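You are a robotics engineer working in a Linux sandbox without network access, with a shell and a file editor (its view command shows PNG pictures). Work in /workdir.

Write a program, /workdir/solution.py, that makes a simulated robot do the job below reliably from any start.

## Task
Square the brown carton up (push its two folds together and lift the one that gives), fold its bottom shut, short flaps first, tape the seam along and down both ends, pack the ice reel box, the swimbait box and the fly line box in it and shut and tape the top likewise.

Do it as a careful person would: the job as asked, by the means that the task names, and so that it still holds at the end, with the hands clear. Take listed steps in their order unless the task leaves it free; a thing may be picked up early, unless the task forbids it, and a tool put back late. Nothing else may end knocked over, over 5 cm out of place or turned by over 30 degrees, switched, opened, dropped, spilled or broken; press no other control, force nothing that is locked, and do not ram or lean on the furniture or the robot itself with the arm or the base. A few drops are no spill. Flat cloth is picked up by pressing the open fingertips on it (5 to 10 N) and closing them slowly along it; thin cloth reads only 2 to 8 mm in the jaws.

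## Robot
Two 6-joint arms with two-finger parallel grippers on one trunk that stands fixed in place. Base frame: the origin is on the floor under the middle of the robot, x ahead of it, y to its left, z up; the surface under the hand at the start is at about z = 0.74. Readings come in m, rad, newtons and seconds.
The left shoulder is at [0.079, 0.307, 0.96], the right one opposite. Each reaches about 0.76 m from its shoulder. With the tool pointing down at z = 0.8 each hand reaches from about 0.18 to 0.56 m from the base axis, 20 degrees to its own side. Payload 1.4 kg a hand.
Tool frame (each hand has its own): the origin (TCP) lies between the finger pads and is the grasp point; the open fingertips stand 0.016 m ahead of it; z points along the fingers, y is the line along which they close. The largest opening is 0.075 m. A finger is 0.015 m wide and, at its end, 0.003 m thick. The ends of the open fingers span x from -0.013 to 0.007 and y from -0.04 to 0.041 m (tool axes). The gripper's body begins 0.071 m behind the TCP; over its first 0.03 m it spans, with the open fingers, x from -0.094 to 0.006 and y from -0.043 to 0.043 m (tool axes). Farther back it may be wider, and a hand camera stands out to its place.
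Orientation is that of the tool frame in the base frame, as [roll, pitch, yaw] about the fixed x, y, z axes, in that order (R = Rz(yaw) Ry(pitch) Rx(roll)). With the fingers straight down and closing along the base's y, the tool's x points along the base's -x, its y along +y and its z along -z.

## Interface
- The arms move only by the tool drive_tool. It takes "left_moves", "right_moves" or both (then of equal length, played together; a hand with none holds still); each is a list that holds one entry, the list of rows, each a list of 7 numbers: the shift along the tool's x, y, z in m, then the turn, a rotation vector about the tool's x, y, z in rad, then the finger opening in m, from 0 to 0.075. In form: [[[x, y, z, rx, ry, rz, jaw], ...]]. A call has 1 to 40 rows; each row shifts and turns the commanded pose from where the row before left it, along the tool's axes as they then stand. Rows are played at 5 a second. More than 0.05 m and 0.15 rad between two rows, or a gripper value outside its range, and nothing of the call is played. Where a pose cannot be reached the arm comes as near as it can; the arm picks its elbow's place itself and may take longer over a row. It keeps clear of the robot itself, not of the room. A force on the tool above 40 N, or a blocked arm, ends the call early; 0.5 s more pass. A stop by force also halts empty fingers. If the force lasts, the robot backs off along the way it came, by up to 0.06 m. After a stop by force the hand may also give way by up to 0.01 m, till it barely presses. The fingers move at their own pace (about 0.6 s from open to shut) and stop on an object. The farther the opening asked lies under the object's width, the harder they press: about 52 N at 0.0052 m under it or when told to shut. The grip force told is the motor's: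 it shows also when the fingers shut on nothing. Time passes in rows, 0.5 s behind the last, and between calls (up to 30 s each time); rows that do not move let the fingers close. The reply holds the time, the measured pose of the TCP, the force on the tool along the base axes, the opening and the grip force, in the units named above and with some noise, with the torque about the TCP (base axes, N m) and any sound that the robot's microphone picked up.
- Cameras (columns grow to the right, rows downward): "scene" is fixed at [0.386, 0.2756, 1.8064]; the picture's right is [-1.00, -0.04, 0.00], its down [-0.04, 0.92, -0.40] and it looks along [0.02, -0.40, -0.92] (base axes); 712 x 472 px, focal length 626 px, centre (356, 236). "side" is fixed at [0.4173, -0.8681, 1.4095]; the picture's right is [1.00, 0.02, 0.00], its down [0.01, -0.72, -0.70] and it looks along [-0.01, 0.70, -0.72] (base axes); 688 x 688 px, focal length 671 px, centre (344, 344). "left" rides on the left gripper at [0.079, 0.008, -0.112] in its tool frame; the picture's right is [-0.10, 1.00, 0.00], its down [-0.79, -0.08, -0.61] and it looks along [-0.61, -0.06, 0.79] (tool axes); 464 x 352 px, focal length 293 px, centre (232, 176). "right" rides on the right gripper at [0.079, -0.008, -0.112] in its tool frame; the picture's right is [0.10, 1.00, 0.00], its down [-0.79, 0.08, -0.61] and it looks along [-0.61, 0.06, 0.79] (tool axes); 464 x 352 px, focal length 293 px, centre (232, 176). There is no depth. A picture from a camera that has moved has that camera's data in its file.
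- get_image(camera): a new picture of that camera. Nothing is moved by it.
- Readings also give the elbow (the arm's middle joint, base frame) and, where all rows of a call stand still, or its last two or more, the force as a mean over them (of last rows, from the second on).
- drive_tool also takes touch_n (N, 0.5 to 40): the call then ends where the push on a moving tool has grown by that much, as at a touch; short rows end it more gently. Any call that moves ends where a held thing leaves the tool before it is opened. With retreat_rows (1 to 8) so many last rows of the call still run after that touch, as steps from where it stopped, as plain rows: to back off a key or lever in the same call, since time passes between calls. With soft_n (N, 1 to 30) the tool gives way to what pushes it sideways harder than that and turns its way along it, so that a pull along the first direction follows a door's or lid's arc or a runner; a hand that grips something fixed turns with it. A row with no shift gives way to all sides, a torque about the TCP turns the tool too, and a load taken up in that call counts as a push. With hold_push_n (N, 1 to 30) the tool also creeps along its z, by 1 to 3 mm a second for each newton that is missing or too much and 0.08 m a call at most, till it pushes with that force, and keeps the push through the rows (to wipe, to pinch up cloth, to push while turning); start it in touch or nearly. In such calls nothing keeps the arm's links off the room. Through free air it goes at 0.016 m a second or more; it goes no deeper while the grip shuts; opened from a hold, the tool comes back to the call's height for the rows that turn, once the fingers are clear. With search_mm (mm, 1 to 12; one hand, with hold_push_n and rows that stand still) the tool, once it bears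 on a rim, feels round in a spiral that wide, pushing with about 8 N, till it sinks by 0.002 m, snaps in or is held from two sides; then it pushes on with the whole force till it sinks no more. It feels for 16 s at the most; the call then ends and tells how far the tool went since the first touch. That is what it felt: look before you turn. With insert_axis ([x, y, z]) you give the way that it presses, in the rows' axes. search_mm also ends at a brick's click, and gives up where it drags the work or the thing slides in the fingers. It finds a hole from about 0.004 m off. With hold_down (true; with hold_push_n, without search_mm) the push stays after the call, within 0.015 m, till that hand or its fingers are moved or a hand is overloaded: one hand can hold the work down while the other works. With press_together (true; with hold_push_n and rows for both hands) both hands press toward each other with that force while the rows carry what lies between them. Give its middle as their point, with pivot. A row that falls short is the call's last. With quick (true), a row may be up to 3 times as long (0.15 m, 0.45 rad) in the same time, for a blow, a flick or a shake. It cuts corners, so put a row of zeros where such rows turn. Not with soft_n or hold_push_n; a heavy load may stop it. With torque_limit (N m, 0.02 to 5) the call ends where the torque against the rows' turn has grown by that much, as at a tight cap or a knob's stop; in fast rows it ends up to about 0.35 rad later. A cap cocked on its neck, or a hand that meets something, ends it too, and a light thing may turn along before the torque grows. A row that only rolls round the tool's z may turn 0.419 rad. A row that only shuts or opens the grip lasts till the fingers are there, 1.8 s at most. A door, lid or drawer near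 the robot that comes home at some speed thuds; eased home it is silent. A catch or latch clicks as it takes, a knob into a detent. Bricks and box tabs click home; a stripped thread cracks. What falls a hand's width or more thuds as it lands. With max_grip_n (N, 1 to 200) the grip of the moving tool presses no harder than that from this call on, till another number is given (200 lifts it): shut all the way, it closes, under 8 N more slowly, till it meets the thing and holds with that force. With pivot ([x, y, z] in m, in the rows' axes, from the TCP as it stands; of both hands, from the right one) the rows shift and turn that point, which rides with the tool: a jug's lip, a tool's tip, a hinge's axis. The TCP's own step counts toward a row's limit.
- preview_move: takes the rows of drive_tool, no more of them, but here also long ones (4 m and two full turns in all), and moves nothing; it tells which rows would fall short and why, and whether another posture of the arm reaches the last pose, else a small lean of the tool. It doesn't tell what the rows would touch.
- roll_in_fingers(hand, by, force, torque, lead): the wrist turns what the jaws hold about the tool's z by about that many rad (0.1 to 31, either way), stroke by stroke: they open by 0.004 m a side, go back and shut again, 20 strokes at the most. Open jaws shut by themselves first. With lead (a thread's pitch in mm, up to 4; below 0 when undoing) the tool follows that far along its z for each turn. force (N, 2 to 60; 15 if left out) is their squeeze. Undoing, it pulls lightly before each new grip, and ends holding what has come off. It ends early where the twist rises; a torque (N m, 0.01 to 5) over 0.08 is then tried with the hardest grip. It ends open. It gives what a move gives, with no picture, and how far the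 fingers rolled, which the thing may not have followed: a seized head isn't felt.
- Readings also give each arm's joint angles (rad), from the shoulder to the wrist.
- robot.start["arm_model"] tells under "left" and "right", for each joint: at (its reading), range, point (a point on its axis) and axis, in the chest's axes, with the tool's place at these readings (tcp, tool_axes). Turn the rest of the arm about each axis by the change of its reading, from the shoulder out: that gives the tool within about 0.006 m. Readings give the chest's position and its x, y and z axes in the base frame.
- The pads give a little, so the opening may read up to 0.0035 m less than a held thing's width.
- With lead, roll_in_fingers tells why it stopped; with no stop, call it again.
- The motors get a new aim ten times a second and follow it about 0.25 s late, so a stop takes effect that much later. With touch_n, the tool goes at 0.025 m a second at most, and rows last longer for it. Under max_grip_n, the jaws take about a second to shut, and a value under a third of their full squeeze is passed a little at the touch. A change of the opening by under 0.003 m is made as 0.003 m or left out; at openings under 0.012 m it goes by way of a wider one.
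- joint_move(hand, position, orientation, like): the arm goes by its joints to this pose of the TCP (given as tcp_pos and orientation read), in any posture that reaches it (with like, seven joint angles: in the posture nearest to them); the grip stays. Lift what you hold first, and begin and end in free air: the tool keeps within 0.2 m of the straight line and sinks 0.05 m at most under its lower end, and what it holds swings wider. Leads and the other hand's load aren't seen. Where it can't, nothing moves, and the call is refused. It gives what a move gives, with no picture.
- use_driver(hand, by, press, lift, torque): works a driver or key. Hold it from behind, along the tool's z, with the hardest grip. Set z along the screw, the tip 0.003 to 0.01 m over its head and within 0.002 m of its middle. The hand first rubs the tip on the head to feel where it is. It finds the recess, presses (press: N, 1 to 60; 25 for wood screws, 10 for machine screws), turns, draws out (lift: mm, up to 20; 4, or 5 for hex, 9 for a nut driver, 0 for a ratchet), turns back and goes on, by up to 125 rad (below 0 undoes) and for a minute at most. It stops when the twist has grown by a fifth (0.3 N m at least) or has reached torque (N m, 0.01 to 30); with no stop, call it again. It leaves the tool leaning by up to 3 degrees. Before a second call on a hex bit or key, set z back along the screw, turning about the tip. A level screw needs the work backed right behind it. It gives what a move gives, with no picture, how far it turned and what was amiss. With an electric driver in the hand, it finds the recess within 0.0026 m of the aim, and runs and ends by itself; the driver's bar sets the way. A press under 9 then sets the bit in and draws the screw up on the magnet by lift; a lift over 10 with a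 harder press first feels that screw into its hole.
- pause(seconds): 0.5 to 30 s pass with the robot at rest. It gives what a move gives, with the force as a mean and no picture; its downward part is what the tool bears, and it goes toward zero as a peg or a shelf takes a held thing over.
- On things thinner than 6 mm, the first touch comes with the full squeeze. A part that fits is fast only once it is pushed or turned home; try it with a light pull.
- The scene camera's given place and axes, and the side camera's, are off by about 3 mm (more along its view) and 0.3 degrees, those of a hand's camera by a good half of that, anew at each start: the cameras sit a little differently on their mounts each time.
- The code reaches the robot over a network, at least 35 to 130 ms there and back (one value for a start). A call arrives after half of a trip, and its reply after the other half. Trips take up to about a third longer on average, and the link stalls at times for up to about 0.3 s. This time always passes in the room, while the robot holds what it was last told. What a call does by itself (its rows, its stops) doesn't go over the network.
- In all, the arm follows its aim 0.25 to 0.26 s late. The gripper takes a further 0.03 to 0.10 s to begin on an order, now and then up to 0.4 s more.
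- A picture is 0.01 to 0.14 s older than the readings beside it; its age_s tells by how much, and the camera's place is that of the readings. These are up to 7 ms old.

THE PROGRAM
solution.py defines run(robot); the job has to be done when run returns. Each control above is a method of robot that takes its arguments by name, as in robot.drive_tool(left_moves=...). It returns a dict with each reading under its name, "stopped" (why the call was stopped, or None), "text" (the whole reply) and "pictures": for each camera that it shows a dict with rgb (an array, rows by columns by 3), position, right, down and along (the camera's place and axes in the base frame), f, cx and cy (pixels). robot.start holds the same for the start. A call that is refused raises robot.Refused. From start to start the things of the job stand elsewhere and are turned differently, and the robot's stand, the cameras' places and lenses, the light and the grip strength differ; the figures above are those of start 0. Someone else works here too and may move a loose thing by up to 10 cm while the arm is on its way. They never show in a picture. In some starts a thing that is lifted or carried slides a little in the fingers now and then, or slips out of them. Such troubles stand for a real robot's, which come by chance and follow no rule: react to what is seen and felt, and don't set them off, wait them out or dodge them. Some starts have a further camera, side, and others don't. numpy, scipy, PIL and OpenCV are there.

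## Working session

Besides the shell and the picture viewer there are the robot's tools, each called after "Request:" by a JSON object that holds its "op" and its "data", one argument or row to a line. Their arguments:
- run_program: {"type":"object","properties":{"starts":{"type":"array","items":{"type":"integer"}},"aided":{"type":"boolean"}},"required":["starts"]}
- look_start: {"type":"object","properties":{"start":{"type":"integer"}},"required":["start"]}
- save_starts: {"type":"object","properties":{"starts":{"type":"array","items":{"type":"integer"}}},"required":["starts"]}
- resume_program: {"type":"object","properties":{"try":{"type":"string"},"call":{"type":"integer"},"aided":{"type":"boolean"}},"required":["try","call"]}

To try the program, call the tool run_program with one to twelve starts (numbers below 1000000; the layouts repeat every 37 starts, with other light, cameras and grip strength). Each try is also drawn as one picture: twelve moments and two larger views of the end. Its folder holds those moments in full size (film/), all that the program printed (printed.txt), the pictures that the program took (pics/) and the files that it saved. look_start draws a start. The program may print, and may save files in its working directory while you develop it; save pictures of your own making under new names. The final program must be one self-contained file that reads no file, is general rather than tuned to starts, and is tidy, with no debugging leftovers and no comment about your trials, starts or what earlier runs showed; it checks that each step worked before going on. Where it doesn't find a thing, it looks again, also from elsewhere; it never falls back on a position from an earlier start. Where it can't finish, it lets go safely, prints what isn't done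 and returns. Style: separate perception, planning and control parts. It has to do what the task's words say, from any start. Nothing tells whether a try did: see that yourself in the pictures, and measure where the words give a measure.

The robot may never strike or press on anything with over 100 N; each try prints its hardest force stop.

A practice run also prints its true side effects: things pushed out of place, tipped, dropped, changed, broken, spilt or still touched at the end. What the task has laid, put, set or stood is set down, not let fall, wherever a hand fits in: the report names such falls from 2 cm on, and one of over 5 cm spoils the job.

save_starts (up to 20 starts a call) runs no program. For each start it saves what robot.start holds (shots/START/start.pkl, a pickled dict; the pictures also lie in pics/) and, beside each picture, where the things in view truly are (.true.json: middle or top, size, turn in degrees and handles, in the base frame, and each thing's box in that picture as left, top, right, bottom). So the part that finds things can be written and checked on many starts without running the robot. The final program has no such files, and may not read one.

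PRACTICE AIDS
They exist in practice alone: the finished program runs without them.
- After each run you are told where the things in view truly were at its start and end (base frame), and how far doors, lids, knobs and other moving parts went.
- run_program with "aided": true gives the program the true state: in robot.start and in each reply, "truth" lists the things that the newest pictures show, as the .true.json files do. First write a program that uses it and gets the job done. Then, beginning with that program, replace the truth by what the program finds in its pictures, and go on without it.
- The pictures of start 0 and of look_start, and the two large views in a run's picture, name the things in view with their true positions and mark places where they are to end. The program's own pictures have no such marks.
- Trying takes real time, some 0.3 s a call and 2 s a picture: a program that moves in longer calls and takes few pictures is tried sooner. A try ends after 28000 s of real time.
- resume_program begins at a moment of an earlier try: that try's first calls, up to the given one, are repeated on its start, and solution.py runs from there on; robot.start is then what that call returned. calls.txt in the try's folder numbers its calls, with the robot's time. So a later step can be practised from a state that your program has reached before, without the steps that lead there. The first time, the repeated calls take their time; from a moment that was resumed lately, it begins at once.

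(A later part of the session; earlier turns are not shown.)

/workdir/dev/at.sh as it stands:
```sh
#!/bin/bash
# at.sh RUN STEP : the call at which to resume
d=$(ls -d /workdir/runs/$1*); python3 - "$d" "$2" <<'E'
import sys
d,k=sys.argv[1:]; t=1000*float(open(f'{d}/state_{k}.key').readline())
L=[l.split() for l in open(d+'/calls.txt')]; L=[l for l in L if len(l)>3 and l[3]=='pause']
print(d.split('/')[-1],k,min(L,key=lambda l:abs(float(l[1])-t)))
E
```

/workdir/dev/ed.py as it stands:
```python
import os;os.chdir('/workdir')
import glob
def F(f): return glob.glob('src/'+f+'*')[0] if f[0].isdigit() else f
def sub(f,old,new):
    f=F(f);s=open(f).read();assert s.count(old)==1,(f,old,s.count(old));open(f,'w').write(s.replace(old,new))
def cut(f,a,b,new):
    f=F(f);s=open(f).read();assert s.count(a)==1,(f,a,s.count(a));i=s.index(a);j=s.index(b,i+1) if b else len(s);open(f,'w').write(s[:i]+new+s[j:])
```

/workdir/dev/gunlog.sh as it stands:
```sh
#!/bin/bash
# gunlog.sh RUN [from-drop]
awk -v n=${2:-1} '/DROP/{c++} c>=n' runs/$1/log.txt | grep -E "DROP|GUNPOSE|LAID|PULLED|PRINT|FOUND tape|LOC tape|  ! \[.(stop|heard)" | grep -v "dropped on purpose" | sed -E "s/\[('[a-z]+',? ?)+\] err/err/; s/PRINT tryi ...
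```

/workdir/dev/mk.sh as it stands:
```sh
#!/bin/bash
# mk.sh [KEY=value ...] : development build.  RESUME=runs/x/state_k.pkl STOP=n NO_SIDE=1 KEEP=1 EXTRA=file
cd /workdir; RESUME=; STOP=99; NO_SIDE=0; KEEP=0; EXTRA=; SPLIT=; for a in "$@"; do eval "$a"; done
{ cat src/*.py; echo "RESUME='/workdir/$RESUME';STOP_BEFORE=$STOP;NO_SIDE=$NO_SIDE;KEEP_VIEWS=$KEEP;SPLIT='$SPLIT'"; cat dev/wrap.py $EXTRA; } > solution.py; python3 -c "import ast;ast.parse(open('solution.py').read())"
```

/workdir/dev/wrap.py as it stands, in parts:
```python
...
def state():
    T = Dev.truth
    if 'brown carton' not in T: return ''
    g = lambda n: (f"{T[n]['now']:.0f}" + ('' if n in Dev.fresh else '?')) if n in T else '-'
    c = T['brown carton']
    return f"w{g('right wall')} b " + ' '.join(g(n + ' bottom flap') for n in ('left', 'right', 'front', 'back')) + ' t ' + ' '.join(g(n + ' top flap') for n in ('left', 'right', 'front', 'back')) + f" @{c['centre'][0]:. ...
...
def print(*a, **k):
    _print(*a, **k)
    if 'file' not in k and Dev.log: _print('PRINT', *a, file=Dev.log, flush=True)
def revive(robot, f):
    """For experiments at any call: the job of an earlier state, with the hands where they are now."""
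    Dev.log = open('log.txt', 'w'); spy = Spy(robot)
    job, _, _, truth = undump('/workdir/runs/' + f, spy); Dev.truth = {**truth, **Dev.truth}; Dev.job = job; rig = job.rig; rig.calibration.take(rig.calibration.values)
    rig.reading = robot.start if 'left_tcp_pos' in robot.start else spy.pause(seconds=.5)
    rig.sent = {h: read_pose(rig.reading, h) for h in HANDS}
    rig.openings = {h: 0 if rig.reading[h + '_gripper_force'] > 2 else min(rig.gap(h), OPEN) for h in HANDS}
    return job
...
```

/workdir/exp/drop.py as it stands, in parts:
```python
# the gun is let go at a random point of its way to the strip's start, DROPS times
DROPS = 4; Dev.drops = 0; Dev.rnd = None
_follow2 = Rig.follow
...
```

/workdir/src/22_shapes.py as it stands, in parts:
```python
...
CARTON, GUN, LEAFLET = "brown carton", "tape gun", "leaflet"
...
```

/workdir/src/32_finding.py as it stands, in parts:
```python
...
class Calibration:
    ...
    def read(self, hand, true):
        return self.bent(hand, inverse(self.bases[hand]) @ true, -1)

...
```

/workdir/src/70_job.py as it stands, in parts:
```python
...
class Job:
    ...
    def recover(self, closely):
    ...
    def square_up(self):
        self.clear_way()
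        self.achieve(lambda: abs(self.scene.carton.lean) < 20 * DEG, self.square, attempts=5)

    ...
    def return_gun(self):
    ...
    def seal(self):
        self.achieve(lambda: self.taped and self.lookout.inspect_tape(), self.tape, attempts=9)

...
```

```bash
cd /workdir && for d in 092_start53 099_start59 108_start304 109_start318; do echo == $d; awk '/===== 3/{f=1} /===== 4/{f=0} f' runs/$d/log.txt | grep -E "square:|  !|LOC brown" | sed -E 's/ b [-0-9? ]+t [-0-9? ]+@/ @/; s/\[.sc.*\] err/err/' | cut -c1-250 | head -24; done
```

```text
== 092_start53
[77 144s] LOC brown carton (0.405,-0.137,0.746,-101) err[-6.5 -1.6 -0.2] -0.1d lean-88.0 up[0. 0. 0. 0.]  w2 @0.426,-0.062,0.742 y-101 t0
[78 147s] square:2763 | l[0.442 0.076 0.749] e[-1.  3.  2.] 0.3d F[-2.  3.  5.] g0 f1:table-6 | r[ 0.368 -0.306  0.765] e[-1.  0.  3.] 0.2d F[-1. -0.  8.] g75 f1:table-4 w2 @0.426,-0.062,0.742 y-101 t0
[80 157s] square:2766 | l[0.437 0.053 0.748] e[ -4. -15.  12.] 5.7d F[ 0. -6.  6.] g0 f0:table-7 | r[ 0.401 -0.134  0.92 ] e[-1.  2.  2.] 0.5d F[-1. -1. -1.] g75 w2 @0.422,-0.095,0.742 y-101 t0
[81 158s] square:2767 | r[ 0.399 -0.146  0.904] e[-1. -1.  1.] 0.3d F[0. 2. 1.] g75 w2 @0.422,-0.095,0.742 y-101 t0
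[82 161s] square:2768 | l[0.464 0.182 0.879] e[-1.  1. -1.] 0.3d F[-1. -0. -0.] g0 w2 @0.422,-0.095,0.742 y-101 t0
[83 166s] square:2769 | r[ 0.423 -0.029  0.855] e[-1. -1.  2.] 0.4d F[-1. -1.  0.] g75 w2 @0.422,-0.095,0.742 y-101 t0
[85 180s] square:2771 | r[ 0.392 -0.184  0.94 ] e[-0.  0. -3.] 0.4d F[-1. -0. -1.] g75 w2 @0.422,-0.095,0.742 y-101 t0
[92 188s] LOC brown carton (0.404,-0.167,0.746,-101) ['le', 'ri', 'sc'] err[-3.   1.5 -0.2] -0.5d lean-88.0 up[0. 0. 0. 0.]  w2 @0.422,-0.095,0.742 y-101 t0
[98 196s] LOC brown carton (0.399,-0.168,0.746,-101) err[-8.1  0.7 -0.2] -0.2d lean-88.0 up[0. 0. 0. 0.]  w2 @0.422,-0.095,0.742 y-101 t0
[99 199s] square:2763 | l[0.438 0.043 0.75 ] e[-0.  1.  3.] 0.4d F[1. 1. 4.] g0 f0:table-5 | r[ 0.364 -0.338  0.765] e[ 1. -1.  3.] 0.4d F[ 0. -1. 10.] g75 f0:table-4 w2 @0.422,-0.095,0.742 y-101 t0
[101 209s] square:2766 | l[0.433 0.031 0.748] e[-2. -6. 12.] 3.8d F[ 2.  3. 12.] g0 f2:lw-3 f0:table-8 | r[ 0.395 -0.174  0.917] e[-1. -7. -1.] 1.6d F[-2. -2.  2.] g75 f1:bw-3 f1:rw-3 w86 @0.425,-0.088,0.743 y-101 t0
[102 210s] square:2767 | r[ 0.394 -0.171  0.915] e[-0.  4. 13.] 2.1d F[ 1. -3. 25.] g74 f1:bw-0 f0:rw-5 w88 @0.425,-0.088,0.743 y-101 t1
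[103 213s] square:2768 | l[0.46  0.15  0.874] e[ 0. -1. -6.] 0.8d F[-1.  0. -0.] g0 w90 @0.424,-0.088,0.742 y-101 t0
[104 219s] square:2769 | r[ 0.413 -0.063  0.866] e[-5. -5. 13.] 0.6d F[ 1. -2. 22.] g75 f1:bw-3 f1:rw-2 w135 @0.423,-0.098,0.742 y-101 t0
[106 233s] square:2771 | r[ 0.386 -0.216  0.94 ] e[-1. -1. -3.] 0.4d F[ 1. -1.  0.] g75 w78 @0.421,-0.109,0.742 y-101 t0
[112 238s] LOC brown carton (0.412,-0.126,0.817,-102) ['le', 'ri', 'sc'] err[-5.9 -2.8 -0.3] -0.8d lean-11.0 up[0. 1. 0. 0.]  w78 @0.421,-0.109,0.742 y-101 t0
== 099_start59
[97 184s] LOC brown carton (0.394,-0.104,0.746,-102) err[-5.1  2.  -0.2] +0.4d lean-88.0 up[0. 0. 0. 0.]  w2 @0.415,-0.033,0.742 y-103 t0
[98 186s] square:2865 | l[0.436 0.104 0.748] e[-1. -2.  1.] 0.3d F[-1.  2.  5.] g0 f0:table-7 | r[ 0.354 -0.271  0.766] e[0. 2. 4.] 0.4d F[-1. -1.  7.] g75 f0:table-3 w2 @0.415,-0.033,0.742 y-103 t0
[99 190s]    ! ['stopped in row 15 (left hand): the force on the tool passed its limit at 40 N (the readings are from after the stop); the commanded pose is now the measured one']
[106 201s] LOC brown carton (0.400,-0.095,0.746,-102) err[-0.9  0.6 -0.2] +0.2d lean-88.0 up[0. 0. 0. 0.]  w2 @0.417,-0.022,0.742 y-102 t0
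[111 206s] LOC brown carton (0.401,-0.096,0.746,-103) ['ri', 'sc'] err[ 0.2 -0.7 -0.2] +0.1d lean-88.0 up[0. 0. 0. 0.]  w2 @0.417,-0.022,0.742 y-102 t0
[128 229s] LOC brown carton (0.397,-0.094,0.746,-102) err[-4.4  1.8 -0.2] +0.7d lean-88.0 up[0. 0. 0. 0.]  w2 @0.417,-0.022,0.742 y-102 t0
[129 231s] square:2865 | l[0.436 0.118 0.748] e[-2.  1.  1.] 0.4d F[-0.  1.  4.] g0 f0:table-7 | r[ 0.36  -0.263  0.766] e[ 2. -0.  4.] 0.4d F[-1. -0.  7.] g75 f0:table-3 w2 @0.417,-0.022,0.742 y-102 t0
[131 241s] square:2868 | l[0.429 0.095 0.747] e[ -9. -15.  12.] 6.6d F[ 1. -6.  6.] g0 f0:table-8 | r[ 0.398 -0.094  0.924] e[ 3. -2.  6.] 0.6d F[-1. -0. -0.] g75 w2 @0.409,-0.053,0.742 y-101 t0
[132 242s] square:2869 | r[ 0.396 -0.103  0.909] e[ 3. -2.  5.] 0.6d F[ 0. -0.  1.] g75 w2 @0.409,-0.053,0.742 y-101 t0
[133 245s] square:2870 | l[0.46  0.224 0.876] e[-1.  0. -2.] 0.6d F[-0. -1.  0.] g0 w2 @0.409,-0.053,0.742 y-101 t0
[134 251s] square:2871 | r[0.422 0.014 0.86 ] e[ 5. -2.  6.] 0.8d F[-2. -3.  0.] g75 w2 @0.409,-0.053,0.742 y-101 t0
[136 264s] square:2873 | r[ 0.39  -0.144  0.946] e[ 6. -3.  2.] 0.5d F[ 0.  0. -1.] g75 w2 @0.409,-0.053,0.742 y-101 t0
[143 271s] LOC brown carton (0.395,-0.125,0.746,-101) ['le', 'ri', 'sc'] err[ 0.   1.5 -0.2] +0.4d lean-88.0 up[0. 0. 0. 0.]  w2 @0.409,-0.053,0.742 y-101 t0
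[148 277s] LOC brown carton (0.392,-0.125,0.746,-101) err[-3.   2.  -0.2] +0.4d lean-88.0 up[0. 0. 0. 0.] (stale) w2 @0.409,-0.053,0.742 y-101 t0
[152 283s] LOC brown carton (0.394,-0.111,0.746,-101) err[-2.2  2.6 -0.2] +0.3d lean-88.0 up[0. 0. 0. 0.]  w2 @0.410,-0.040,0.742 y-101 t0
[159 289s] LOC brown carton (0.392,-0.112,0.746,-101) err[-4.   1.3 -0.2] +0.4d lean-88.0 up[0. 0. 0. 0.]  w2 @0.410,-0.040,0.742 y-101 t0
[160 292s] square:2865 | l[0.428 0.1   0.749] e[-0.  1.  2.] 0.2d F[-1.  1.  2.] g0 f0:table-6 | r[ 0.357 -0.282  0.766] e[-1.  0.  4.] 0.6d F[ 1. -2. 16.] g74 f0:table-3 w2 @0.410,-0.040,0.742 y-101 t0
[162 302s] square:2868 | l[0.423 0.086 0.747] e[-4. -7. 11.] 3.6d F[ 0.  3. 11.] g0 f2:lw+0 f0:table-8 | r[ 0.386 -0.116  0.918] e[-4. -5. -0.] 1.5d F[-0. -2.  6.] g75 f0:bw-4 f1:rw-2 w88 @0.411,-0.035,0.743 y-100 t1
[163 303s] square:2869 | r[ 0.386 -0.111  0.917] e[-2.  9. 15.] 4.0d F[ 1. -2. 24.] g74 f1:bw-0 f1:rw-5 w92 @0.411,-0.035,0.743 y-100 t1
[164 306s] square:2870 | l[0.449 0.206 0.878] e[ 1. -1. -1.] 0.8d F[-0. -0. -1.] g0 w92 @0.411,-0.035,0.742 y-100 t0
[165 311s] square:2871 | r[ 0.402 -0.007  0.866] e[-8. -4. 13.] 1.4d F[ 1. -3. 20.] g75 f0:bw-4 f1:rw-1 w135 @0.409,-0.043,0.742 y-100 t0
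[167 325s] square:2873 | r[ 0.382 -0.16   0.941] e[ 1. -0. -2.] 0.9d F[ 1.  1. -1.] g75 w81 @0.406,-0.059,0.742 y-100 t0
[173 334s] LOC brown carton (0.403,-0.068,0.817,-100) ['le', 'ri', 'sc'] err[-0.7  3.3 -0.3] +0.4d lean-9.8 up[-0. -0.  0.  0.]  w81 @0.406,-0.059,0.742 y-100 t0
== 108_start304
[95 141s] LOC brown carton (0.408,-0.149,0.746,-100) err[ 1.  -0.2 -0.2] +0.0d lean-88.0 up[0. 0. 0. 0.]  w2 @0.420,-0.075,0.742 y-100 t0
[96 143s] square:2944 | l[0.438 0.063 0.75 ] e[-3.  1.  3.] 0.6d F[-0.  3.  5.] g0 f0:table-5 | r[ 0.376 -0.319  0.766] e[-0.  0.  4.] 0.4d F[ 1. -0. 13.] g74 f0:table-3 w2 @0.420,-0.075,0.742 y-100 t0
[98 153s]    ! ['stopped in row 4 (right hand): the arm was blocked (hand on something outside); the commanded pose is now the measured one']
[105 162s] LOC brown carton (0.399,-0.144,0.746,-102) err[ 0.8 -0.4 -0.2] +0.2d lean-88.0 up[0. 0. 0. 0.]  w2 @0.414,-0.070,0.742 y-102 t0
[112 168s] LOC brown carton (0.399,-0.145,0.746,-102) ['ri', 'sc', 'si'] err[ 0.9 -1.8 -0.2] +0.2d lean-88.0 up[0. 0. 0. 0.]  w2 @0.414,-0.070,0.742 y-102 t0
[121 178s] LOC brown carton (0.399,-0.143,0.746,-102) err[ 1.   0.1 -0.2] +0.2d lean-88.0 up[0. 0. 0. 0.]  w2 @0.414,-0.070,0.742 y-102 t0
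[122 180s] square:2944 | l[0.442 0.067 0.75 ] e[-0.  0.  3.] 0.2d F[0. 1. 6.] g0 f1:table-5 | r[ 0.357 -0.311  0.766] e[-1.  0.  4.] 0.3d F[-1. -1. 12.] g74 f0:table-3 w2 @0.414,-0.070,0.742 y-102 t0
[124 190s] square:2947 | l[0.439 0.056 0.748] e[ 0. -4. 13.] 2.8d F[ 1.  5. 15.] g0 f2:lw-2 f0:table-7 | r[ 0.392 -0.147  0.918] e[-4. -5. -1.] 2.0d F[-2. -2.  2.] g75 f1:bw-2 f0:rw-2 w87 @0.416,-0.062,0.743 y-102 t1
[125 191s] square:2948 | r[ 0.391 -0.144  0.917] e[-3.  6. 13.] 2.4d F[ 1. -3. 26.] g74 f1:bw+1 f1:rw-6 w90 @0.416,-0.062,0.743 y-102 t1
[126 194s] square:2949 | l[0.465 0.172 0.879] e[-1. -3. -1.] 0.8d F[-3.  0.  0.] g0 w90 @0.416,-0.062,0.742 y-102 t0
[127 198s] square:2950 | r[ 0.415 -0.038  0.866] e[-4. -4. 12.] 1.2d F[-0. -3. 20.] g75 f1:bw-3 f1:rw-2 w135 @0.414,-0.071,0.742 y-102 t0
[129 212s] square:2952 | r[ 0.386 -0.189  0.942] e[ 1.  2. -2.] 0.7d F[0. 1. 0.] g75 w80 @0.411,-0.085,0.742 y-102 t0
[138 220s] LOC brown carton (0.409,-0.097,0.818,-102) ['le', 'ri', 'sc', 'si'] err[ 1.  -0.6 -0.2] -0.2d lean-9.3 up[-0. -0.  1.  1.]  w80 @0.411,-0.085,0.742 y-102 t0
== 109_start318
[120 193s] LOC brown carton (0.398,-0.106,0.746,-100) err[-0.9 -0.8 -0.2] +0.3d lean-88.0 up[0. 0. 0. 0.]  w2 @0.412,-0.031,0.742 y-100 t0
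[121 196s] square:2977 | l[0.433 0.107 0.749] e[0. 2. 2.] 0.4d F[-2.  3.  5.] g0 f0:table-6 | r[ 0.363 -0.275  0.766] e[-2.  0.  4.] 0.6d F[ 1. -2. 13.] g74 f0:table-3 w2 @0.412,-0.031,0.742 y-100 t0
[122 200s]    ! ['stopped in row 18 (left hand): the force on the tool passed its limit at 41 N (the readings are from after the stop); the commanded pose is now the measured one']
[132 214s] LOC brown carton (0.403,-0.085,0.746,-100) err[ 1.5  0.7 -0.2] +0.2d lean-88.0 up[0. 0. 0. 0.]  w2? @0.414,-0.012,0.742 y-100 t0
[139 219s] LOC brown carton (0.403,-0.084,0.746,-100) ['ri', 'sc', 'si'] err[ 1.3  2.2 -0.2] +0.2d lean-88.0 up[0. 0. 0. 0.]  w2 @0.414,-0.012,0.742 y-100 t0
[147 228s] LOC brown carton (0.401,-0.087,0.746,-99) err[-0.7 -0.6 -0.2] +0.5d lean-88.0 up[0. 0. 0. 0.]  w2 @0.414,-0.012,0.742 y-100 t0
[148 231s] square:2977 | l[0.431 0.125 0.75 ] e[-2. -0.  2.] 0.5d F[0. 2. 6.] g0 f0:table-5 | r[ 0.37  -0.255  0.766] e[0. 3. 4.] 0.5d F[-0. -0. 13.] g74 f1:table-3 w2 @0.414,-0.012,0.742 y-100 t0
[149 235s]    ! ['stopped in row 17 (left hand): the force on the tool passed its limit at 42 N (the readings are from after the stop); the commanded pose is now the measured one']
[151 238s]    ! ['heard: thud']
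[158 247s] LOC brown carton (0.406,-0.066,0.746,-98) err[ 2.4  0.3 -0.2] -0.2d lean-88.0 up[0. 0. 0. 0.]  w2? @0.414,0.008,0.742 y-98 t0
[165 252s] LOC brown carton (0.405,-0.065,0.746,-98) ['ri', 'sc', 'si'] err[ 1.7  0.9 -0.2] -0.3d lean-88.0 up[0. 0. 0. 0.]  w2 @0.414,0.008,0.742 y-98 t0
[174 263s] LOC brown carton (0.404,-0.067,0.746,-98) err[ 0.3 -0.7 -0.2] +0.0d lean-88.0 up[0. 0. 0. 0.]  w2 @0.414,0.008,0.742 y-98 t0
[175 265s] square:2977 | l[0.43  0.146 0.75 ] e[-1.  0.  3.] 0.3d F[-1.  2.  4.] g0 f1:table-5 | r[ 0.38  -0.235  0.766] e[4. 3. 4.] 0.7d F[-1. -0. 10.] g74 f0:table-3 w2 @0.414,0.008,0.742 y-98 t0
[177 275s] square:2980 | l[0.429 0.135 0.748] e[-1. -4. 11.] 2.7d F[ 2.  5. 14.] g0 f2:lw-1 f0:table-7 | r[ 0.4   -0.07   0.919] e[-1. -4.  1.] 1.5d F[-1. -2.  0.] g74 f0:bw-3 f1:rw-2 w88 @0.414,0.015,0.743 y-97 t1
[178 276s] square:2981 | r[ 0.4   -0.069  0.918] e[ 1.  5. 15.] 2.6d F[ 1. -3. 20.] g74 f1:bw-0 f0:rw-5 w89 @0.414,0.015,0.743 y-97 t1
[179 279s] square:2982 | l[0.447 0.253 0.879] e[ 1. -2. -2.] 0.4d F[0. 0. 0.] g0 w89 @0.414,0.015,0.742 y-97 t0
[180 284s] square:2983 | r[0.413 0.045 0.868] e[-3.  2. 14.] 1.6d F[-1. -2. 16.] g74 f1:bw-1 f1:rw-4 w135 @0.414,0.014,0.742 y-97 t0
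[182 298s] square:2985 | r[ 0.393 -0.112  0.943] e[-0.  3. -1.] 0.8d F[-1. -1. -2.] g74 w81 @0.410,-0.006,0.742 y-98 t0
[190 306s] LOC brown carton (0.409,-0.018,0.817,-98) ['le', 'ri', 'sc', 'si'] err[ 0.8  0.4 -0.3] -0.2d lean-9.8 up[-0.  0. -0.  0.]  w81 @0.410,-0.006,0.742 y-98 t0
```

```bash
cd /workdir && python3 - <<'E'
exec(open('dev/ed.py').read())
sub('70','self.square, attempts=5)','self.square, attempts=8)')
E
python3 dev/lint.py; bash dev/mk.sh STOP=8 EXTRA=exp/drop.py; for s in 312 314 316 321; do bash dev/at.sh 109_start$s 7; done
```

```text
unused []
local unused sliding_ways {'_hand'}
3341 lines; >120: 0 >125: 0 max 120
dups []
109_start312 7 ['287', '469.8', 's', 'pause']
109_start314 7 ['274', '486.5', 's', 'pause']
109_start316 7 ['267', '465.5', 's', 'pause']
109_start321 7 ['291', '476.6', 's', 'pause']
```

```bash
cd /workdir && cat > exp/after.py <<'E'
def run(robot):
    f = min(glob.glob('/workdir/runs/109_*/log.txt'), key=lambda p: min([abs(float(l.split()[1][:-2]) - robot.start['clock']) + 1000 * (robot.start.get('truth') is None and 0) for l in open(p) if ' DROP ' in l] or [1e9]))
    f = f'109_start{START}/state_7.pkl'
    job = revive(robot, f); rig = job.rig
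    job.gun_taken = True; rig.fallen.add(GUN)
    job.recover(True); job.seal(); job.return_gun(); print('done', state())
exec(open('/workdir/exp/drop.py').read().replace('DROPS = 4', 'DROPS = 0'))
START = open('/workdir/exp/start.txt').read().strip()
E
grep -h DROP runs/109_start{312,314,316,321}/log.txt; echo 316 > exp/start.txt; bash dev/mk.sh EXTRA=exp/after.py
```

```text
[313 509s] DROP 1 27/31  0.0
[425 681s] DROP 2 25/31  0.0
[501 793s] DROP 3 19/29  0.0
[300 530s] DROP 1 27/34  0.0
[391 672s] DROP 2 21/32  0.0
[493 825s] DROP 3 33/34  0.0
[293 506s] DROP 1 29/34  0.0
[317 519s] DROP 1 37/38  0.0
[406 662s] DROP 2 34/35  0.0
[467 764s] DROP 3 13/18  0.0
```

Request:
{"op": "resume_program", "data": {
  "try": "109_start316",
  "call": 293,
  "aided": true
}}

```text
start 316: the program ran to its end; ended at 770 s after 162 calls; force stops 0; side effects: none; picture: runs/114_start316/film.png
truly, at the start (base frame, m): brown carton middle [0.45, -0.042, 0.742], turned -69.0 degrees; ice reel box middle [0.36, 0.321, 0.76], turned 58.0 degrees; brown carton inside top [0.409, -0.058, 0.818], turned -69.0 degrees; swimbait box middle [0.4, 0.188, 0.755], turned 105.0 degrees; fly line box middle [0.543, 0.208, 0.757], turned 125.0 degrees; brown carton left bottom flap middle [0.358, -0.04, 0.748], turned to 0.0 degrees (shut 90.0, open 0.0); brown carton front bottom flap middle [0.367, -0.074, 0.742], turned to 0.0 degrees (shut 90.0, open 0.0); brown carton left wall middle [0.438, -0.009, 0.748], turned to 2.0 degrees (shut 90.0, open 0.0); brown carton back bottom flap middle [0.421, -0.214, 0.751], turned to 0.0 degrees (shut 90.0, open 0.0); brown carton left top flap middle [0.517, 0.021, 0.748], turned to 0.0 degrees (shut 90.0, open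 0.0); brown carton right bottom flap middle [0.438, -0.245, 0.744], turned to -0.0 degrees (shut 90.0, open 0.0); brown carton front top flap middle [0.533, -0.01, 0.742], turned to 0.0 degrees (shut 90.0, open 0.0); brown carton back wall middle [0.504, -0.182, 0.751], turned to 178.0 degrees (shut 90.0, open 0.0); brown carton right wall middle [0.517, -0.215, 0.744], turned to 2.0 degrees (shut 90.0, open 0.0); brown carton back top flap middle [0.587, -0.15, 0.751], turned to 0.0 degrees (shut 90.0, open 0.0); brown carton right top flap middle [0.596, -0.184, 0.744], turned to -0.0 degrees (shut 90.0, open 0.0)
truly, at the end (base frame, m): brown carton middle [0.484, -0.132, 0.866], turned 137.0 degrees; ice reel box middle [0.36, 0.321, 0.76], turned 58.0 degrees; brown carton inside top [0.432, -0.188, 0.911], turned 137.0 degrees; swimbait box middle [0.445, 0.424, 0.755], turned 165.0 degrees; fly line box middle [0.543, 0.208, 0.757], turned 125.0 degrees; brown carton back wall middle [0.375, -0.24, 0.866], turned to 92.5 degrees (shut 90.0, open 0.0); brown carton back bottom flap middle [0.401, -0.212, 0.917], turned to 90.3 degrees (shut 90.0, open 0.0); brown carton left bottom flap middle [0.484, -0.235, 0.913], turned to 90.1 degrees (shut 90.0, open 0.0); red tape gun middle [0.416, -0.395, 0.769], turned 10.0 degrees; brown carton left wall middle [0.511, -0.263, 0.866], turned to 87.5 degrees (shut 90.0, open 0.0); brown carton right bottom flap middle [0.375, -0.137, 0.913], turned to 90.1 degrees (shut 90.0, open 0.0); brown carton back top flap middle [0.375, -0.24, 0.778], turned to 0.6 degrees (shut 90.0, open 0.0); brown carton front bottom flap middle [0.458, -0.16, 0.917], turned to 90.3 degrees (shut 90.0, open 0.0); brown carton right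 wall middle [0.348, -0.11, 0.866], turned to 87.5 degrees (shut 90.0, open 0.0); brown carton left top flap middle [0.511, -0.263, 0.782], turned to 0.0 degrees (shut 90.0, open 0.0); brown carton right top flap middle [0.348, -0.109, 0.782], turned to -0.0 degrees (shut 90.0, open 0.0)
truly, parts that move: brown carton left bottom flap turns from 90 (shut) to 0 (open) degrees: 0 at the start, -5.2 to 147.7 on the way, 90.1 at the end; brown carton front bottom flap turns from 90 (shut) to 0 (open) degrees: 0 at the start, 0 to 90.3 on the way, 90.3 at the end; brown carton left wall turns from 90 (shut) to 0 (open) degrees: 2 at the start, 2 to 135 on the way, 87.5 at the end; brown carton back bottom flap turns from 90 (shut) to 0 (open) degrees: 0 at the start, 0 to 90.3 on the way, 90.3 at the end; brown carton left top flap turns from 90 (shut) to 0 (open) degrees: 0 at the start, 0 to 0 on the way, 0 at the end; brown carton right bottom flap turns from 90 (shut) to 0 (open) degrees: -0 at the start, -0.1 to 145.4 on the way, 90.1 at the end; brown carton front top flap turns from 90 (shut) to 0 (open) degrees: 0 at the start, 0 to 4 on the way, 1.4 at the end; brown carton back wall turns from 90 (shut) to 0 (open) degrees: 178 at the start, 45 to 178 on the way, 92.5 at the end
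done w88 b 90 90 90 90 t 0 -0 1? 1 @0.484,-0.132,0.866 y137 t90
```

```bash
cd /workdir && echo 314 > exp/start.txt; bash dev/gunlog.sh $(ls runs | tail -1) 0 170 | grep -v LOC | sed -E 's/err\[[^]]*\]//; s/\[\[.*//; s/tilt[0-9]+//'
```

```text
[25 548s] FOUND (0.715,-0.423,0.769,95)  +0.2d   over 0 pitch 0 [0.717, -0.424, 0.769] 95.0 0 
[29 554s] FOUND (0.711,-0.420,0.769,94)  -0.8d   over 0 pitch 0 [0.717, -0.424, 0.769] 95.0 0 
[54 593s] FOUND (0.642,-0.423,0.769,131)  +0.1d   over 0 pitch 0 [0.645, -0.422, 0.769] 131.0 0 
[54 593s] PULLED right to (0.595,-0.451,0.769,94) 0
[63 608s] FOUND (0.546,-0.476,0.769,131)  +0.4d   over 0 pitch 0 [0.548, -0.478, 0.769] 131.0 0 
[63 608s] PULLED right to (0.538,-0.483,0.769,131) 0
[78 626s] LAID (0.420,-0.470,0.769,58) 0 1.0
[105 665s]    ! ['heard: rip, rip']
[110 675s]    ! ['heard: rip, rip, rip']
[116 692s]    ! ['heard: rip, rip, rip, rip']
[124 706s]    ! ['heard: rip, rip']
[125 712s]    ! ['heard: snap']
[137 735s] LAID (0.420,-0.471,0.769,59) 0 1.0
[160 764s] LAID (0.416,-0.394,0.769,10) 0 1.0
PRINT done w88 b 90 90 90 90 t 0 -0 1? 1 @0.484,-0.132,0.866 y137 t90
```

Request:
{"op": "resume_program", "data": {
  "try": "109_start314",
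  "call": 493,
  "aided": true
}}

```text
start 314: the program crashed; ended at 1443 s after 342 calls; force stops 0; side effects: none; picture: runs/115_start314/film.png
truly, at the start (base frame, m): brown carton middle [0.49, 0.066, 0.742], turned -106.0 degrees; ice reel box middle [0.317, 0.181, 0.76], turned -147.0 degrees; brown carton inside top [0.447, 0.079, 0.818], turned -106.0 degrees; swimbait box middle [0.49, 0.278, 0.755], turned -155.0 degrees; fly line box middle [0.635, 0.219, 0.757], turned -172.0 degrees; brown carton back bottom flap middle [0.364, -0.054, 0.751], turned to 0.0 degrees (shut 90.0, open 0.0); brown carton right bottom flap middle [0.359, -0.089, 0.744], turned to -0.0 degrees (shut 90.0, open 0.0); brown carton back wall middle [0.45, -0.078, 0.751], turned to 178.0 degrees (shut 90.0, open 0.0); brown carton right wall middle [0.44, -0.112, 0.744], turned to 2.0 degrees (shut 90.0, open 0.0); brown carton front bottom flap middle [0.405, 0.09, 0.742], turned to 0.0 degrees (shut 90.0, open 0.0); brown carton left bottom flap middle [0.418, 0.123, 0.748], turned to 0.0 degrees (shut 90.0, open 0.0); brown carton back top flap middle [0.535, -0.102, 0.751], turned to 0.0 degrees (shut 90.0, open 0.0); brown carton right top flap middle [0.522, -0.135, 0.744], turned to -0.0 degrees (shut 90.0, open 0.0); brown carton left wall middle [0.5, 0.1, 0.748], turned to 2.0 degrees (shut 90.0, open 0.0); brown carton front top flap middle [0.576, 0.043, 0.742], turned to 0.0 degrees (shut 90.0, open 0.0); brown carton left top flap middle [0.582, 0.077, 0.748], turned to 0.0 degrees (shut 90.0, open 0.0)
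truly, at the end (base frame, m): brown carton middle [0.471, -0.136, 0.866], turned 140.0 degrees; ice reel box middle [0.341, 0.281, 0.76], turned -97.0 degrees; swimbait box middle [0.49, 0.278, 0.755], turned -155.0 degrees; fly line box middle [0.635, 0.219, 0.757], turned -172.0 degrees; brown carton left bottom flap middle [0.477, -0.239, 0.914], turned to 88.9 degrees (shut 90.0, open 0.0); brown carton left wall middle [0.505, -0.264, 0.866], turned to 87.4 degrees (shut 90.0, open 0.0); brown carton back bottom flap middle [0.385, -0.228, 0.943], turned to 46.4 degrees (shut 90.0, open 0.0); brown carton front bottom flap middle [0.453, -0.157, 0.943], turned to 46.9 degrees (shut 90.0, open 0.0); brown carton back wall middle [0.367, -0.25, 0.866], turned to 92.6 degrees (shut 90.0, open 0.0); brown carton left top flap middle [0.505, -0.264, 0.782], turned to 0.0 degrees (shut 90.0, open 0.0); red tape gun middle [0.655, -0.535, 0.767], turned 166.0 degrees; brown carton right bottom flap middle [0.361, -0.147, 0.914], turned to 89.4 degrees (shut 90.0, open 0.0); brown carton back top flap middle [0.368, -0.249, 0.778], turned to 1.0 degrees (shut 90.0, open 0.0); brown carton front top flap middle [0.47, -0.137, 0.778], turned to 2.1 degrees (shut 90.0, open 0.0); brown carton right wall middle [0.333, -0.121, 0.866], turned to 87.4 degrees (shut 90.0, open 0.0); brown carton right top flap middle [0.333, -0.121, 0.782], turned to -0.0 degrees (shut 90.0, open 0.0)
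truly, parts that move: brown carton back bottom flap turns from 90 (shut) to 0 (open) degrees: 0 at the start, -0.5 to 82.3 on the way, 46.4 at the end; brown carton right bottom flap turns from 90 (shut) to 0 (open) degrees: -0 at the start, -0.3 to 146.1 on the way, 89.4 at the end; brown carton back wall turns from 90 (shut) to 0 (open) degrees: 178 at the start, 45 to 178 on the way, 92.6 at the end; brown carton right wall turns from 90 (shut) to 0 (open) degrees: 2 at the start, 2 to 135 on the way, 87.4 at the end; brown carton front bottom flap turns from 90 (shut) to 0 (open) degrees: 0 at the start, -0.3 to 83.7 on the way, 46.9 at the end; brown carton left bottom flap turns from 90 (shut) to 0 (open) degrees: 0 at the start, -5.8 to 146.7 on the way, 88.9 at the end; brown carton back top flap turns from 90 (shut) to 0 (open) degrees: 0 at the start, 0 to 2.8 on the way, 1 at the end; brown carton right top flap turns from 90 (shut) to 0 (open) degrees: -0 at the start, -0 to -0 on the way, -0 at the end
trying again: the tape gun is not where it was
trying again: the tape gun is not where it was
trying again: the tape gun is not where it was
trying again: the tape gun is not where it was
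trying again: the tape gun is not where it was
Traceback (most recent call last):
  File "solution.py", line 3554, in run
    job.recover(True); job.seal(); job.return_gun(); print('done', state())
                       ~~~~~~~~^^
  File "solution.py", line 3223, in seal
    self.achieve(lambda: self.taped and self.lookout.inspect_tape(), self.tape, attempts=9)
    ~~~~~~~~~~~~^^^^^^^^^^^^^^^^^^^^^^^^^^^^^^^^^^^^^^^^^^^^^^^^^^^^^^^^^^^^^^^^^^^^^^^^^^^
  File "solution.py", line 2824, in achieve
    act()
    ~~~^^
  File "solution.py", line 3230, in tape
    self.fetch_gun(taping.grip)
    ~~~~~~~~~~~~~~^^^^^^^^^^^^^
  File "solution.py", line 3208, in fetch_gun
    self.achieve(is_ready, lambda: self.shift_gun(gun_stands(self.scene, self.gun_home, grip)), attempts=10)
    ~~~~~~~~~~~~^^^^^^^^^^^^^^^^^^^^^^^^^^^^^^^^^^^^^^^^^^^^^^^^^^^^^^^^^^^^^^^^^^^^^^^^^^^^^^^^^^^^^^^^^^^^
  File "solution.py", line 2831, in achieve
    raise Stuck("too many attempts have failed")
<run_path>.Stuck: too many attempts have failed
```

```bash
cd /workdir && echo 321 > exp/start.txt; bash dev/gunlog.sh $(ls runs | tail -1) 0 170 | grep -v LOC | sed -E 's/err\[[^]]*\]//; s/\[\[.*//; s/tilt[0-9]+//'
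```

```text
[22 863s] FOUND (0.637,-0.473,0.770,171)  -0.5d   over 2 pitch 4 [0.647, -0.478, 0.767] 172.0 175 
[26 870s] FOUND (0.636,-0.474,0.770,172)  +0.1d   over 2 pitch 4 [0.648, -0.479, 0.767] 172.0 176 
[43 899s] FOUND (0.639,-0.479,0.770,172)  -0.4d  (stale) over 2 pitch 4 [0.648, -0.485, 0.767] 172.0 176 
[43 899s] PULLED right to (0.516,-0.474,0.770,172) 2
!! the is not where it was
[71 947s] FOUND (0.634,-0.480,0.770,172)  -0.5d   over 2 pitch 4 [0.648, -0.485, 0.767] 172.0 176 
[75 951s] FOUND (0.634,-0.480,0.770,171)  -0.5d   over 2 pitch 4 [0.648, -0.485, 0.767] 172.0 176 
[88 972s] FOUND (0.640,-0.478,0.770,172)  -0.2d   over 2 pitch 4 [0.649, -0.485, 0.767] 172.0 176 
[88 972s] PULLED right to (0.514,-0.480,0.770,171) 2
[92 978s] FOUND (0.706,-0.465,0.826,-59)  +129.1d   over -1 pitch -46 [0.649, -0.485, 0.767] 172.0 176 
!! the is not where it was
[117 1022s] FOUND (0.636,-0.480,0.770,171)  -0.7d   over 2 pitch 4 [0.649, -0.485, 0.767] 172.0 176 
[126 1038s] FOUND (0.638,-0.479,0.770,171)  -0.7d   over 2 pitch 4 [0.649, -0.485, 0.767] 172.0 176 
[147 1076s] FOUND (0.641,-0.479,0.770,172)  -0.1d   over 2 pitch 4 [0.649, -0.485, 0.767] 172.0 176 
[147 1076s] PULLED right to (0.518,-0.479,0.770,171) 2
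!! the is not where it was
[183 1150s] FOUND (0.641,-0.480,0.770,171)  -0.6d   over 2 pitch 4 [0.649, -0.485, 0.767] 172.0 176 
[187 1156s] FOUND (0.638,-0.477,0.770,172)  -0.1d   over 2 pitch 4 [0.649, -0.485, 0.767] 172.0 176 
!! the is not where it was
[222 1216s] FOUND (0.638,-0.480,0.770,172)  -0.4d   over 2 pitch 4 [0.649, -0.485, 0.767] 172.0 176 
[226 1220s] FOUND (0.638,-0.479,0.770,172)  -0.5d   over 2 pitch 4 [0.649, -0.485, 0.767] 172.0 176 
[241 1242s] FOUND (0.639,-0.479,0.770,172)  -0.3d   over 2 pitch 4 [0.647, -0.487, 0.767] 172.0 176 
[241 1242s] PULLED right to (0.518,-0.479,0.770,172) 2
[256 1269s] FOUND (0.641,-0.488,0.770,172)  +0.6d  (stale) over 2 pitch 4 [0.649, -0.495, 0.767] 171.0 176 
[256 1269s] PULLED right to (0.519,-0.479,0.770,172) 2
[265 1291s] FOUND (0.638,-0.493,0.770,170)  -0.1d   over 2 pitch 4 [0.651, -0.503, 0.767] 170.0 176 
[276 1321s] FOUND (0.644,-0.502,0.770,169)  -0.4d   over 2 pitch 4 [0.652, -0.515, 0.767] 169.0 176 
[276 1321s] PULLED right to (0.521,-0.488,0.770,172) 2
!! the is not where it was
[301 1362s] FOUND (0.644,-0.514,0.770,165)  -1.9d   over 2 pitch 4 [0.654, -0.529, 0.767] 167.0 176 
[305 1366s] FOUND (0.644,-0.521,0.770,166)  +0.1d   over 2 pitch 4 [0.654, -0.531, 0.767] 166.0 176 
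[324 1403s] FOUND (0.647,-0.524,0.770,165)  -0.7d   over 2 pitch 4 [0.655, -0.535, 0.767] 166.0 176 
[331 1421s] FOUND (0.646,-0.530,0.770,165)  -1.2d   over 2 pitch 4 [0.655, -0.535, 0.767] 166.0 176 
[331 1421s] PULLED right to (0.528,-0.490,0.770,166) 2
[342 1442s] FOUND (0.645,-0.529,0.770,166)  -0.4d   over 2 pitch 4 [0.655, -0.535, 0.767] 166.0 176 
[342 1442s] PULLED right to (0.530,-0.498,0.770,165) 2
```

Request:
{"op": "resume_program", "data": {
  "try": "109_start321",
  "call": 467,
  "aided": true
}}

```text
start 321: the program ran to its end; ended at 1027 s after 166 calls; force stops 0; side effects: none; picture: runs/116_start321/film.png
truly, at the start (base frame, m): brown carton middle [0.331, -0.094, 0.742], turned -71.0 degrees; ice reel box middle [0.379, 0.107, 0.76], turned -167.0 degrees; brown carton inside top [0.288, -0.109, 0.818], turned -71.0 degrees; swimbait box middle [0.554, 0.142, 0.755], turned 85.0 degrees; fly line box middle [0.411, 0.234, 0.757], turned -142.0 degrees; brown carton back wall middle [0.379, -0.236, 0.751], turned to 178.0 degrees (shut 90.0, open 0.0); brown carton back top flap middle [0.463, -0.207, 0.751], turned to 0.0 degrees (shut 90.0, open 0.0); brown carton back bottom flap middle [0.295, -0.265, 0.751], turned to 0.0 degrees (shut 90.0, open 0.0); brown carton right wall middle [0.391, -0.269, 0.744], turned to 2.0 degrees (shut 90.0, open 0.0); brown carton left wall middle [0.319, -0.061, 0.748], turned to 2.0 degrees (shut 90.0, open 0.0); brown carton front top flap middle [0.415, -0.065, 0.742], turned to 0.0 degrees (shut 90.0, open 0.0); brown carton front bottom flap middle [0.247, -0.123, 0.742], turned to 0.0 degrees (shut 90.0, open 0.0); brown carton right top flap middle [0.471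, -0.242, 0.744], turned to -0.0 degrees (shut 90.0, open 0.0); brown carton left top flap middle [0.399, -0.033, 0.748], turned to 0.0 degrees (shut 90.0, open 0.0); brown carton right bottom flap middle [0.31, -0.297, 0.744], turned to -0.0 degrees (shut 90.0, open 0.0); brown carton left bottom flap middle [0.239, -0.089, 0.748], turned to 0.0 degrees (shut 90.0, open 0.0)
truly, at the end (base frame, m): brown carton middle [0.48, -0.127, 0.866], turned 137.0 degrees; ice reel box middle [0.316, 0.3, 0.76], turned 116.0 degrees; brown carton inside top [0.428, -0.183, 0.911], turned 137.0 degrees; swimbait box middle [0.437, 0.349, 0.755], turned -5.0 degrees; fly line box middle [0.411, 0.234, 0.757], turned -142.0 degrees; brown carton back bottom flap middle [0.397, -0.207, 0.917], turned to 90.3 degrees (shut 90.0, open 0.0); brown carton back wall middle [0.371, -0.235, 0.866], turned to 92.6 degrees (shut 90.0, open 0.0); brown carton left bottom flap middle [0.48, -0.23, 0.913], turned to 90.8 degrees (shut 90.0, open 0.0); brown carton right bottom flap middle [0.371, -0.132, 0.913], turned to 90.2 degrees (shut 90.0, open 0.0); brown carton front bottom flap middle [0.454, -0.155, 0.917], turned to 90.3 degrees (shut 90.0, open 0.0); brown carton left wall middle [0.507, -0.258, 0.866], turned to 87.4 degrees (shut 90.0, open 0.0); brown carton right wall middle [0.344, -0.105, 0.866], turned to 87.4 degrees (shut 90.0, open 0.0); brown carton back top flap middle [0.371, -0.235, 0.778], turned to 0.6 degrees (shut 90.0, open 0.0); red tape gun middle [0.414, -0.497, 0.769], turned 11.0 degrees; brown carton left top flap middle [0.507, -0.258, 0.782], turned to 0.3 degrees (shut 90.0, open 0.0); brown carton right top flap middle [0.344, -0.105, 0.782], turned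 to 0.1 degrees (shut 90.0, open 0.0)
truly, parts that move: brown carton back wall turns from 90 (shut) to 0 (open) degrees: 178 at the start, 45 to 178 on the way, 92.6 at the end; brown carton back top flap turns from 90 (shut) to 0 (open) degrees: 0 at the start, 0 to 2.8 on the way, 0.6 at the end; brown carton back bottom flap turns from 90 (shut) to 0 (open) degrees: 0 at the start, 0 to 90.4 on the way, 90.3 at the end; brown carton right wall turns from 90 (shut) to 0 (open) degrees: 2 at the start, 2 to 135 on the way, 87.4 at the end; brown carton left wall turns from 90 (shut) to 0 (open) degrees: 2 at the start, 2 to 135 on the way, 87.4 at the end; brown carton front top flap turns from 90 (shut) to 0 (open) degrees: 0 at the start, 0 to 5.9 on the way, 1.2 at the end; brown carton front bottom flap turns from 90 (shut) to 0 (open) degrees: 0 at the start, -0.4 to 90.3 on the way, 90.3 at the end; brown carton right top flap turns from 90 (shut) to 0 (open) degrees: -0 at the start, -0 to 0.1 on the way, 0.1 at the end
done w87 b 91 90 90 90 t 0 0 1? 1 @0.480,-0.127,0.866 y137 t90
```

```bash
cd /workdir && echo 312 > exp/start.txt; bash dev/gunlog.sh $(ls runs | tail -1) 0 170 | grep -v LOC | sed -E 's/err\[[^]]*\]//; s/\[\[.*//; s/tilt[0-9]+//'
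```

```text
[16 787s] FOUND (0.485,-0.330,0.769,-111)  +1.1d   over 0 pitch 0 [0.483, -0.329, 0.769] -112.0 0 
[20 791s] FOUND (0.484,-0.330,0.769,-111)  +1.0d   over 0 pitch 0 [0.483, -0.329, 0.769] -112.0 0 
[29 807s] FOUND (0.488,-0.447,0.769,-111)  +0.6d   over 0 pitch 0 [0.486, -0.446, 0.769] -112.0 0 
[29 807s] PULLED right to (0.484,-0.450,0.769,-111) 0
[44 829s] LAID (0.416,-0.496,0.769,11) 0 1.0
[78 876s] LAID (0.420,-0.495,0.769,35) 0 1.0
[105 918s]    ! ['heard: rip, rip']
[110 928s]    ! ['heard: rip, rip, rip']
[116 944s]    ! ['heard: rip, rip, rip, rip']
[124 959s]    ! ['heard: rip, rip']
[125 966s]    ! ['heard: snap']
[137 989s] LAID (0.419,-0.494,0.769,34) 0 1.0
[162 1019s] LAID (0.416,-0.496,0.769,11) 0 1.0
PRINT done w87 b 91 90 90 90 t 0 0 1? 1 @0.480,-0.127,0.866 y137 t90
```

Request:
{"op": "resume_program", "data": {
  "try": "109_start312",
  "call": 501,
  "aided": true
}}

```text
start 312: the program ran to its end; ended at 1053 s after 157 calls; force stops 0; side effects: none; picture: runs/117_start312/film.png
truly, at the start (base frame, m): ice reel box middle [0.498, 0.075, 0.76], turned -73.0 degrees; brown carton inside top [0.455, -0.135, 0.818], turned -78.0 degrees; swimbait box middle [0.624, 0.073, 0.755], turned -47.0 degrees; fly line box middle [0.571, 0.24, 0.757], turned -104.0 degrees; brown carton left bottom flap middle [0.408, -0.11, 0.748], turned to 0.0 degrees (shut 90.0, open 0.0); brown carton front bottom flap middle [0.412, -0.145, 0.742], turned to 0.0 degrees (shut 90.0, open 0.0); brown carton left wall middle [0.491, -0.092, 0.748], turned to 2.0 degrees (shut 90.0, open 0.0); brown carton back bottom flap middle [0.444, -0.291, 0.751], turned to 0.0 degrees (shut 90.0, open 0.0); brown carton right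 bottom flap middle [0.455, -0.325, 0.744], turned to -0.0 degrees (shut 90.0, open 0.0); brown carton back wall middle [0.531, -0.272, 0.751], turned to 178.0 degrees (shut 90.0, open 0.0); brown carton left top flap middle [0.574, -0.074, 0.748], turned to 0.0 degrees (shut 90.0, open 0.0); brown carton right wall middle [0.538, -0.307, 0.744], turned to 2.0 degrees (shut 90.0, open 0.0); brown carton front top flap middle [0.586, -0.107, 0.742], turned to 0.0 degrees (shut 90.0, open 0.0); brown carton back top flap middle [0.618, -0.253, 0.751], turned to 0.0 degrees (shut 90.0, open 0.0); brown carton right top flap middle [0.621, -0.289, 0.744], turned to -0.0 degrees (shut 90.0, open 0.0)
truly, at the end (base frame, m): brown carton middle [0.515, -0.144, 0.866], turned 133.0 degrees; ice reel box middle [0.443, 0.275, 0.76], turned -73.0 degrees; brown carton inside top [0.459, -0.196, 0.911], turned 133.0 degrees; swimbait box middle [0.522, 0.371, 0.755], turned -17.0 degrees; fly line box middle [0.571, 0.24, 0.757], turned -104.0 degrees; brown carton back wall middle [0.398, -0.243, 0.866], turned to 92.6 degrees (shut 90.0, open 0.0); brown carton back bottom flap middle [0.426, -0.217, 0.917], turned to 90.3 degrees (shut 90.0, open 0.0); brown carton left bottom flap middle [0.508, -0.247, 0.913], turned to 90.0 degrees (shut 90.0, open 0.0); brown carton back top flap middle [0.398, -0.243, 0.778], turned to 0.1 degrees (shut 90.0, open 0.0); brown carton left wall middle [0.533, -0.276, 0.866], turned to 87.4 degrees (shut 90.0, open 0.0); brown carton right bottom flap middle [0.406, -0.14, 0.913], turned to 90.0 degrees (shut 90.0, open 0.0); brown carton front bottom flap middle [0.487, -0.17, 0.917], turned to 90.3 degrees (shut 90.0, open 0.0);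 brown carton right wall middle [0.381, -0.111, 0.866], turned to 87.4 degrees (shut 90.0, open 0.0); brown carton left top flap middle [0.533, -0.276, 0.782], turned to 0.0 degrees (shut 90.0, open 0.0); red tape gun middle [0.562, -0.547, 0.769], turned 11.0 degrees
truly, parts that move: brown carton left bottom flap turns from 90 (shut) to 0 (open) degrees: 0 at the start, -5.4 to 149 on the way, 90 at the end; brown carton front bottom flap turns from 90 (shut) to 0 (open) degrees: 0 at the start, -1.5 to 90.3 on the way, 90.3 at the end; brown carton left wall turns from 90 (shut) to 0 (open) degrees: 2 at the start, 2 to 135 on the way, 87.4 at the end; brown carton back bottom flap turns from 90 (shut) to 0 (open) degrees: 0 at the start, 0 to 90.3 on the way, 90.3 at the end; brown carton right bottom flap turns from 90 (shut) to 0 (open) degrees: -0 at the start, -0 to 148.2 on the way, 90 at the end; brown carton back wall turns from 90 (shut) to 0 (open) degrees: 178 at the start, 45 to 178 on the way, 92.6 at the end; brown carton left top flap turns from 90 (shut) to 0 (open) degrees: 0 at the start, 0 to 0 on the way, 0 at the end; brown carton right wall turns from 90 (shut) to 0 (open) degrees: 2 at the start, 2 to 135 on the way, 87.4 at the end
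done w87 b 90 90 90 90 t 0 -0? 2? 0 @0.515,-0.144,0.866 y133 t90
```

```bash
cd /workdir && bash dev/gunlog.sh $(ls runs | tail -1) 0 170 | grep -v LOC | sed -E 's/err\[[^]]*\]//; s/\[\[.*//; s/tilt[0-9]+//'
```

```text
[19 819s] FOUND (0.743,-0.315,0.769,124)  -0.0d   over 0 pitch 0 [0.746, -0.318, 0.769] 124.0 0 
[23 825s] FOUND (0.741,-0.318,0.769,123)  -0.6d   over 0 pitch 0 [0.746, -0.318, 0.769] 124.0 0 
[34 846s] FOUND (0.683,-0.363,0.769,157)  +0.2d   over 0 pitch 0 [0.687, -0.363, 0.769] 157.0 0 
[34 846s] PULLED right to (0.656,-0.403,0.769,123) 0
[44 864s] FOUND (0.630,-0.465,0.769,157)  +0.4d   over 0 pitch 0 [0.634, -0.466, 0.769] 157.0 0 
[44 864s] PULLED right to (0.623,-0.467,0.769,157) 0
[53 884s] FOUND (0.512,-0.465,0.769,157)  +0.2d   over 0 pitch 0 [0.516, -0.465, 0.769] 157.0 0 
[53 884s] PULLED right to (0.510,-0.465,0.769,157) 0
[69 907s] LAID (0.495,-0.520,0.769,47) 0 1.0
[98 946s]    ! ['heard: rip, rip']
[99 948s]    ! ['heard: rip']
[103 957s]    ! ['heard: rip, rip, rip']
[110 974s]    ! ['heard: rip, rip, rip, rip']
[118 989s]    ! ['heard: rip, rip']
[119 996s]    ! ['heard: snap']
[130 1018s] LAID (0.499,-0.521,0.769,47) 0 1.0
[154 1047s] LAID (0.562,-0.544,0.769,11) 0 1.0
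PRINT done w87 b 90 90 90 90 t 0 -0? 2? 0 @0.515,-0.144,0.866 y133 t90
```

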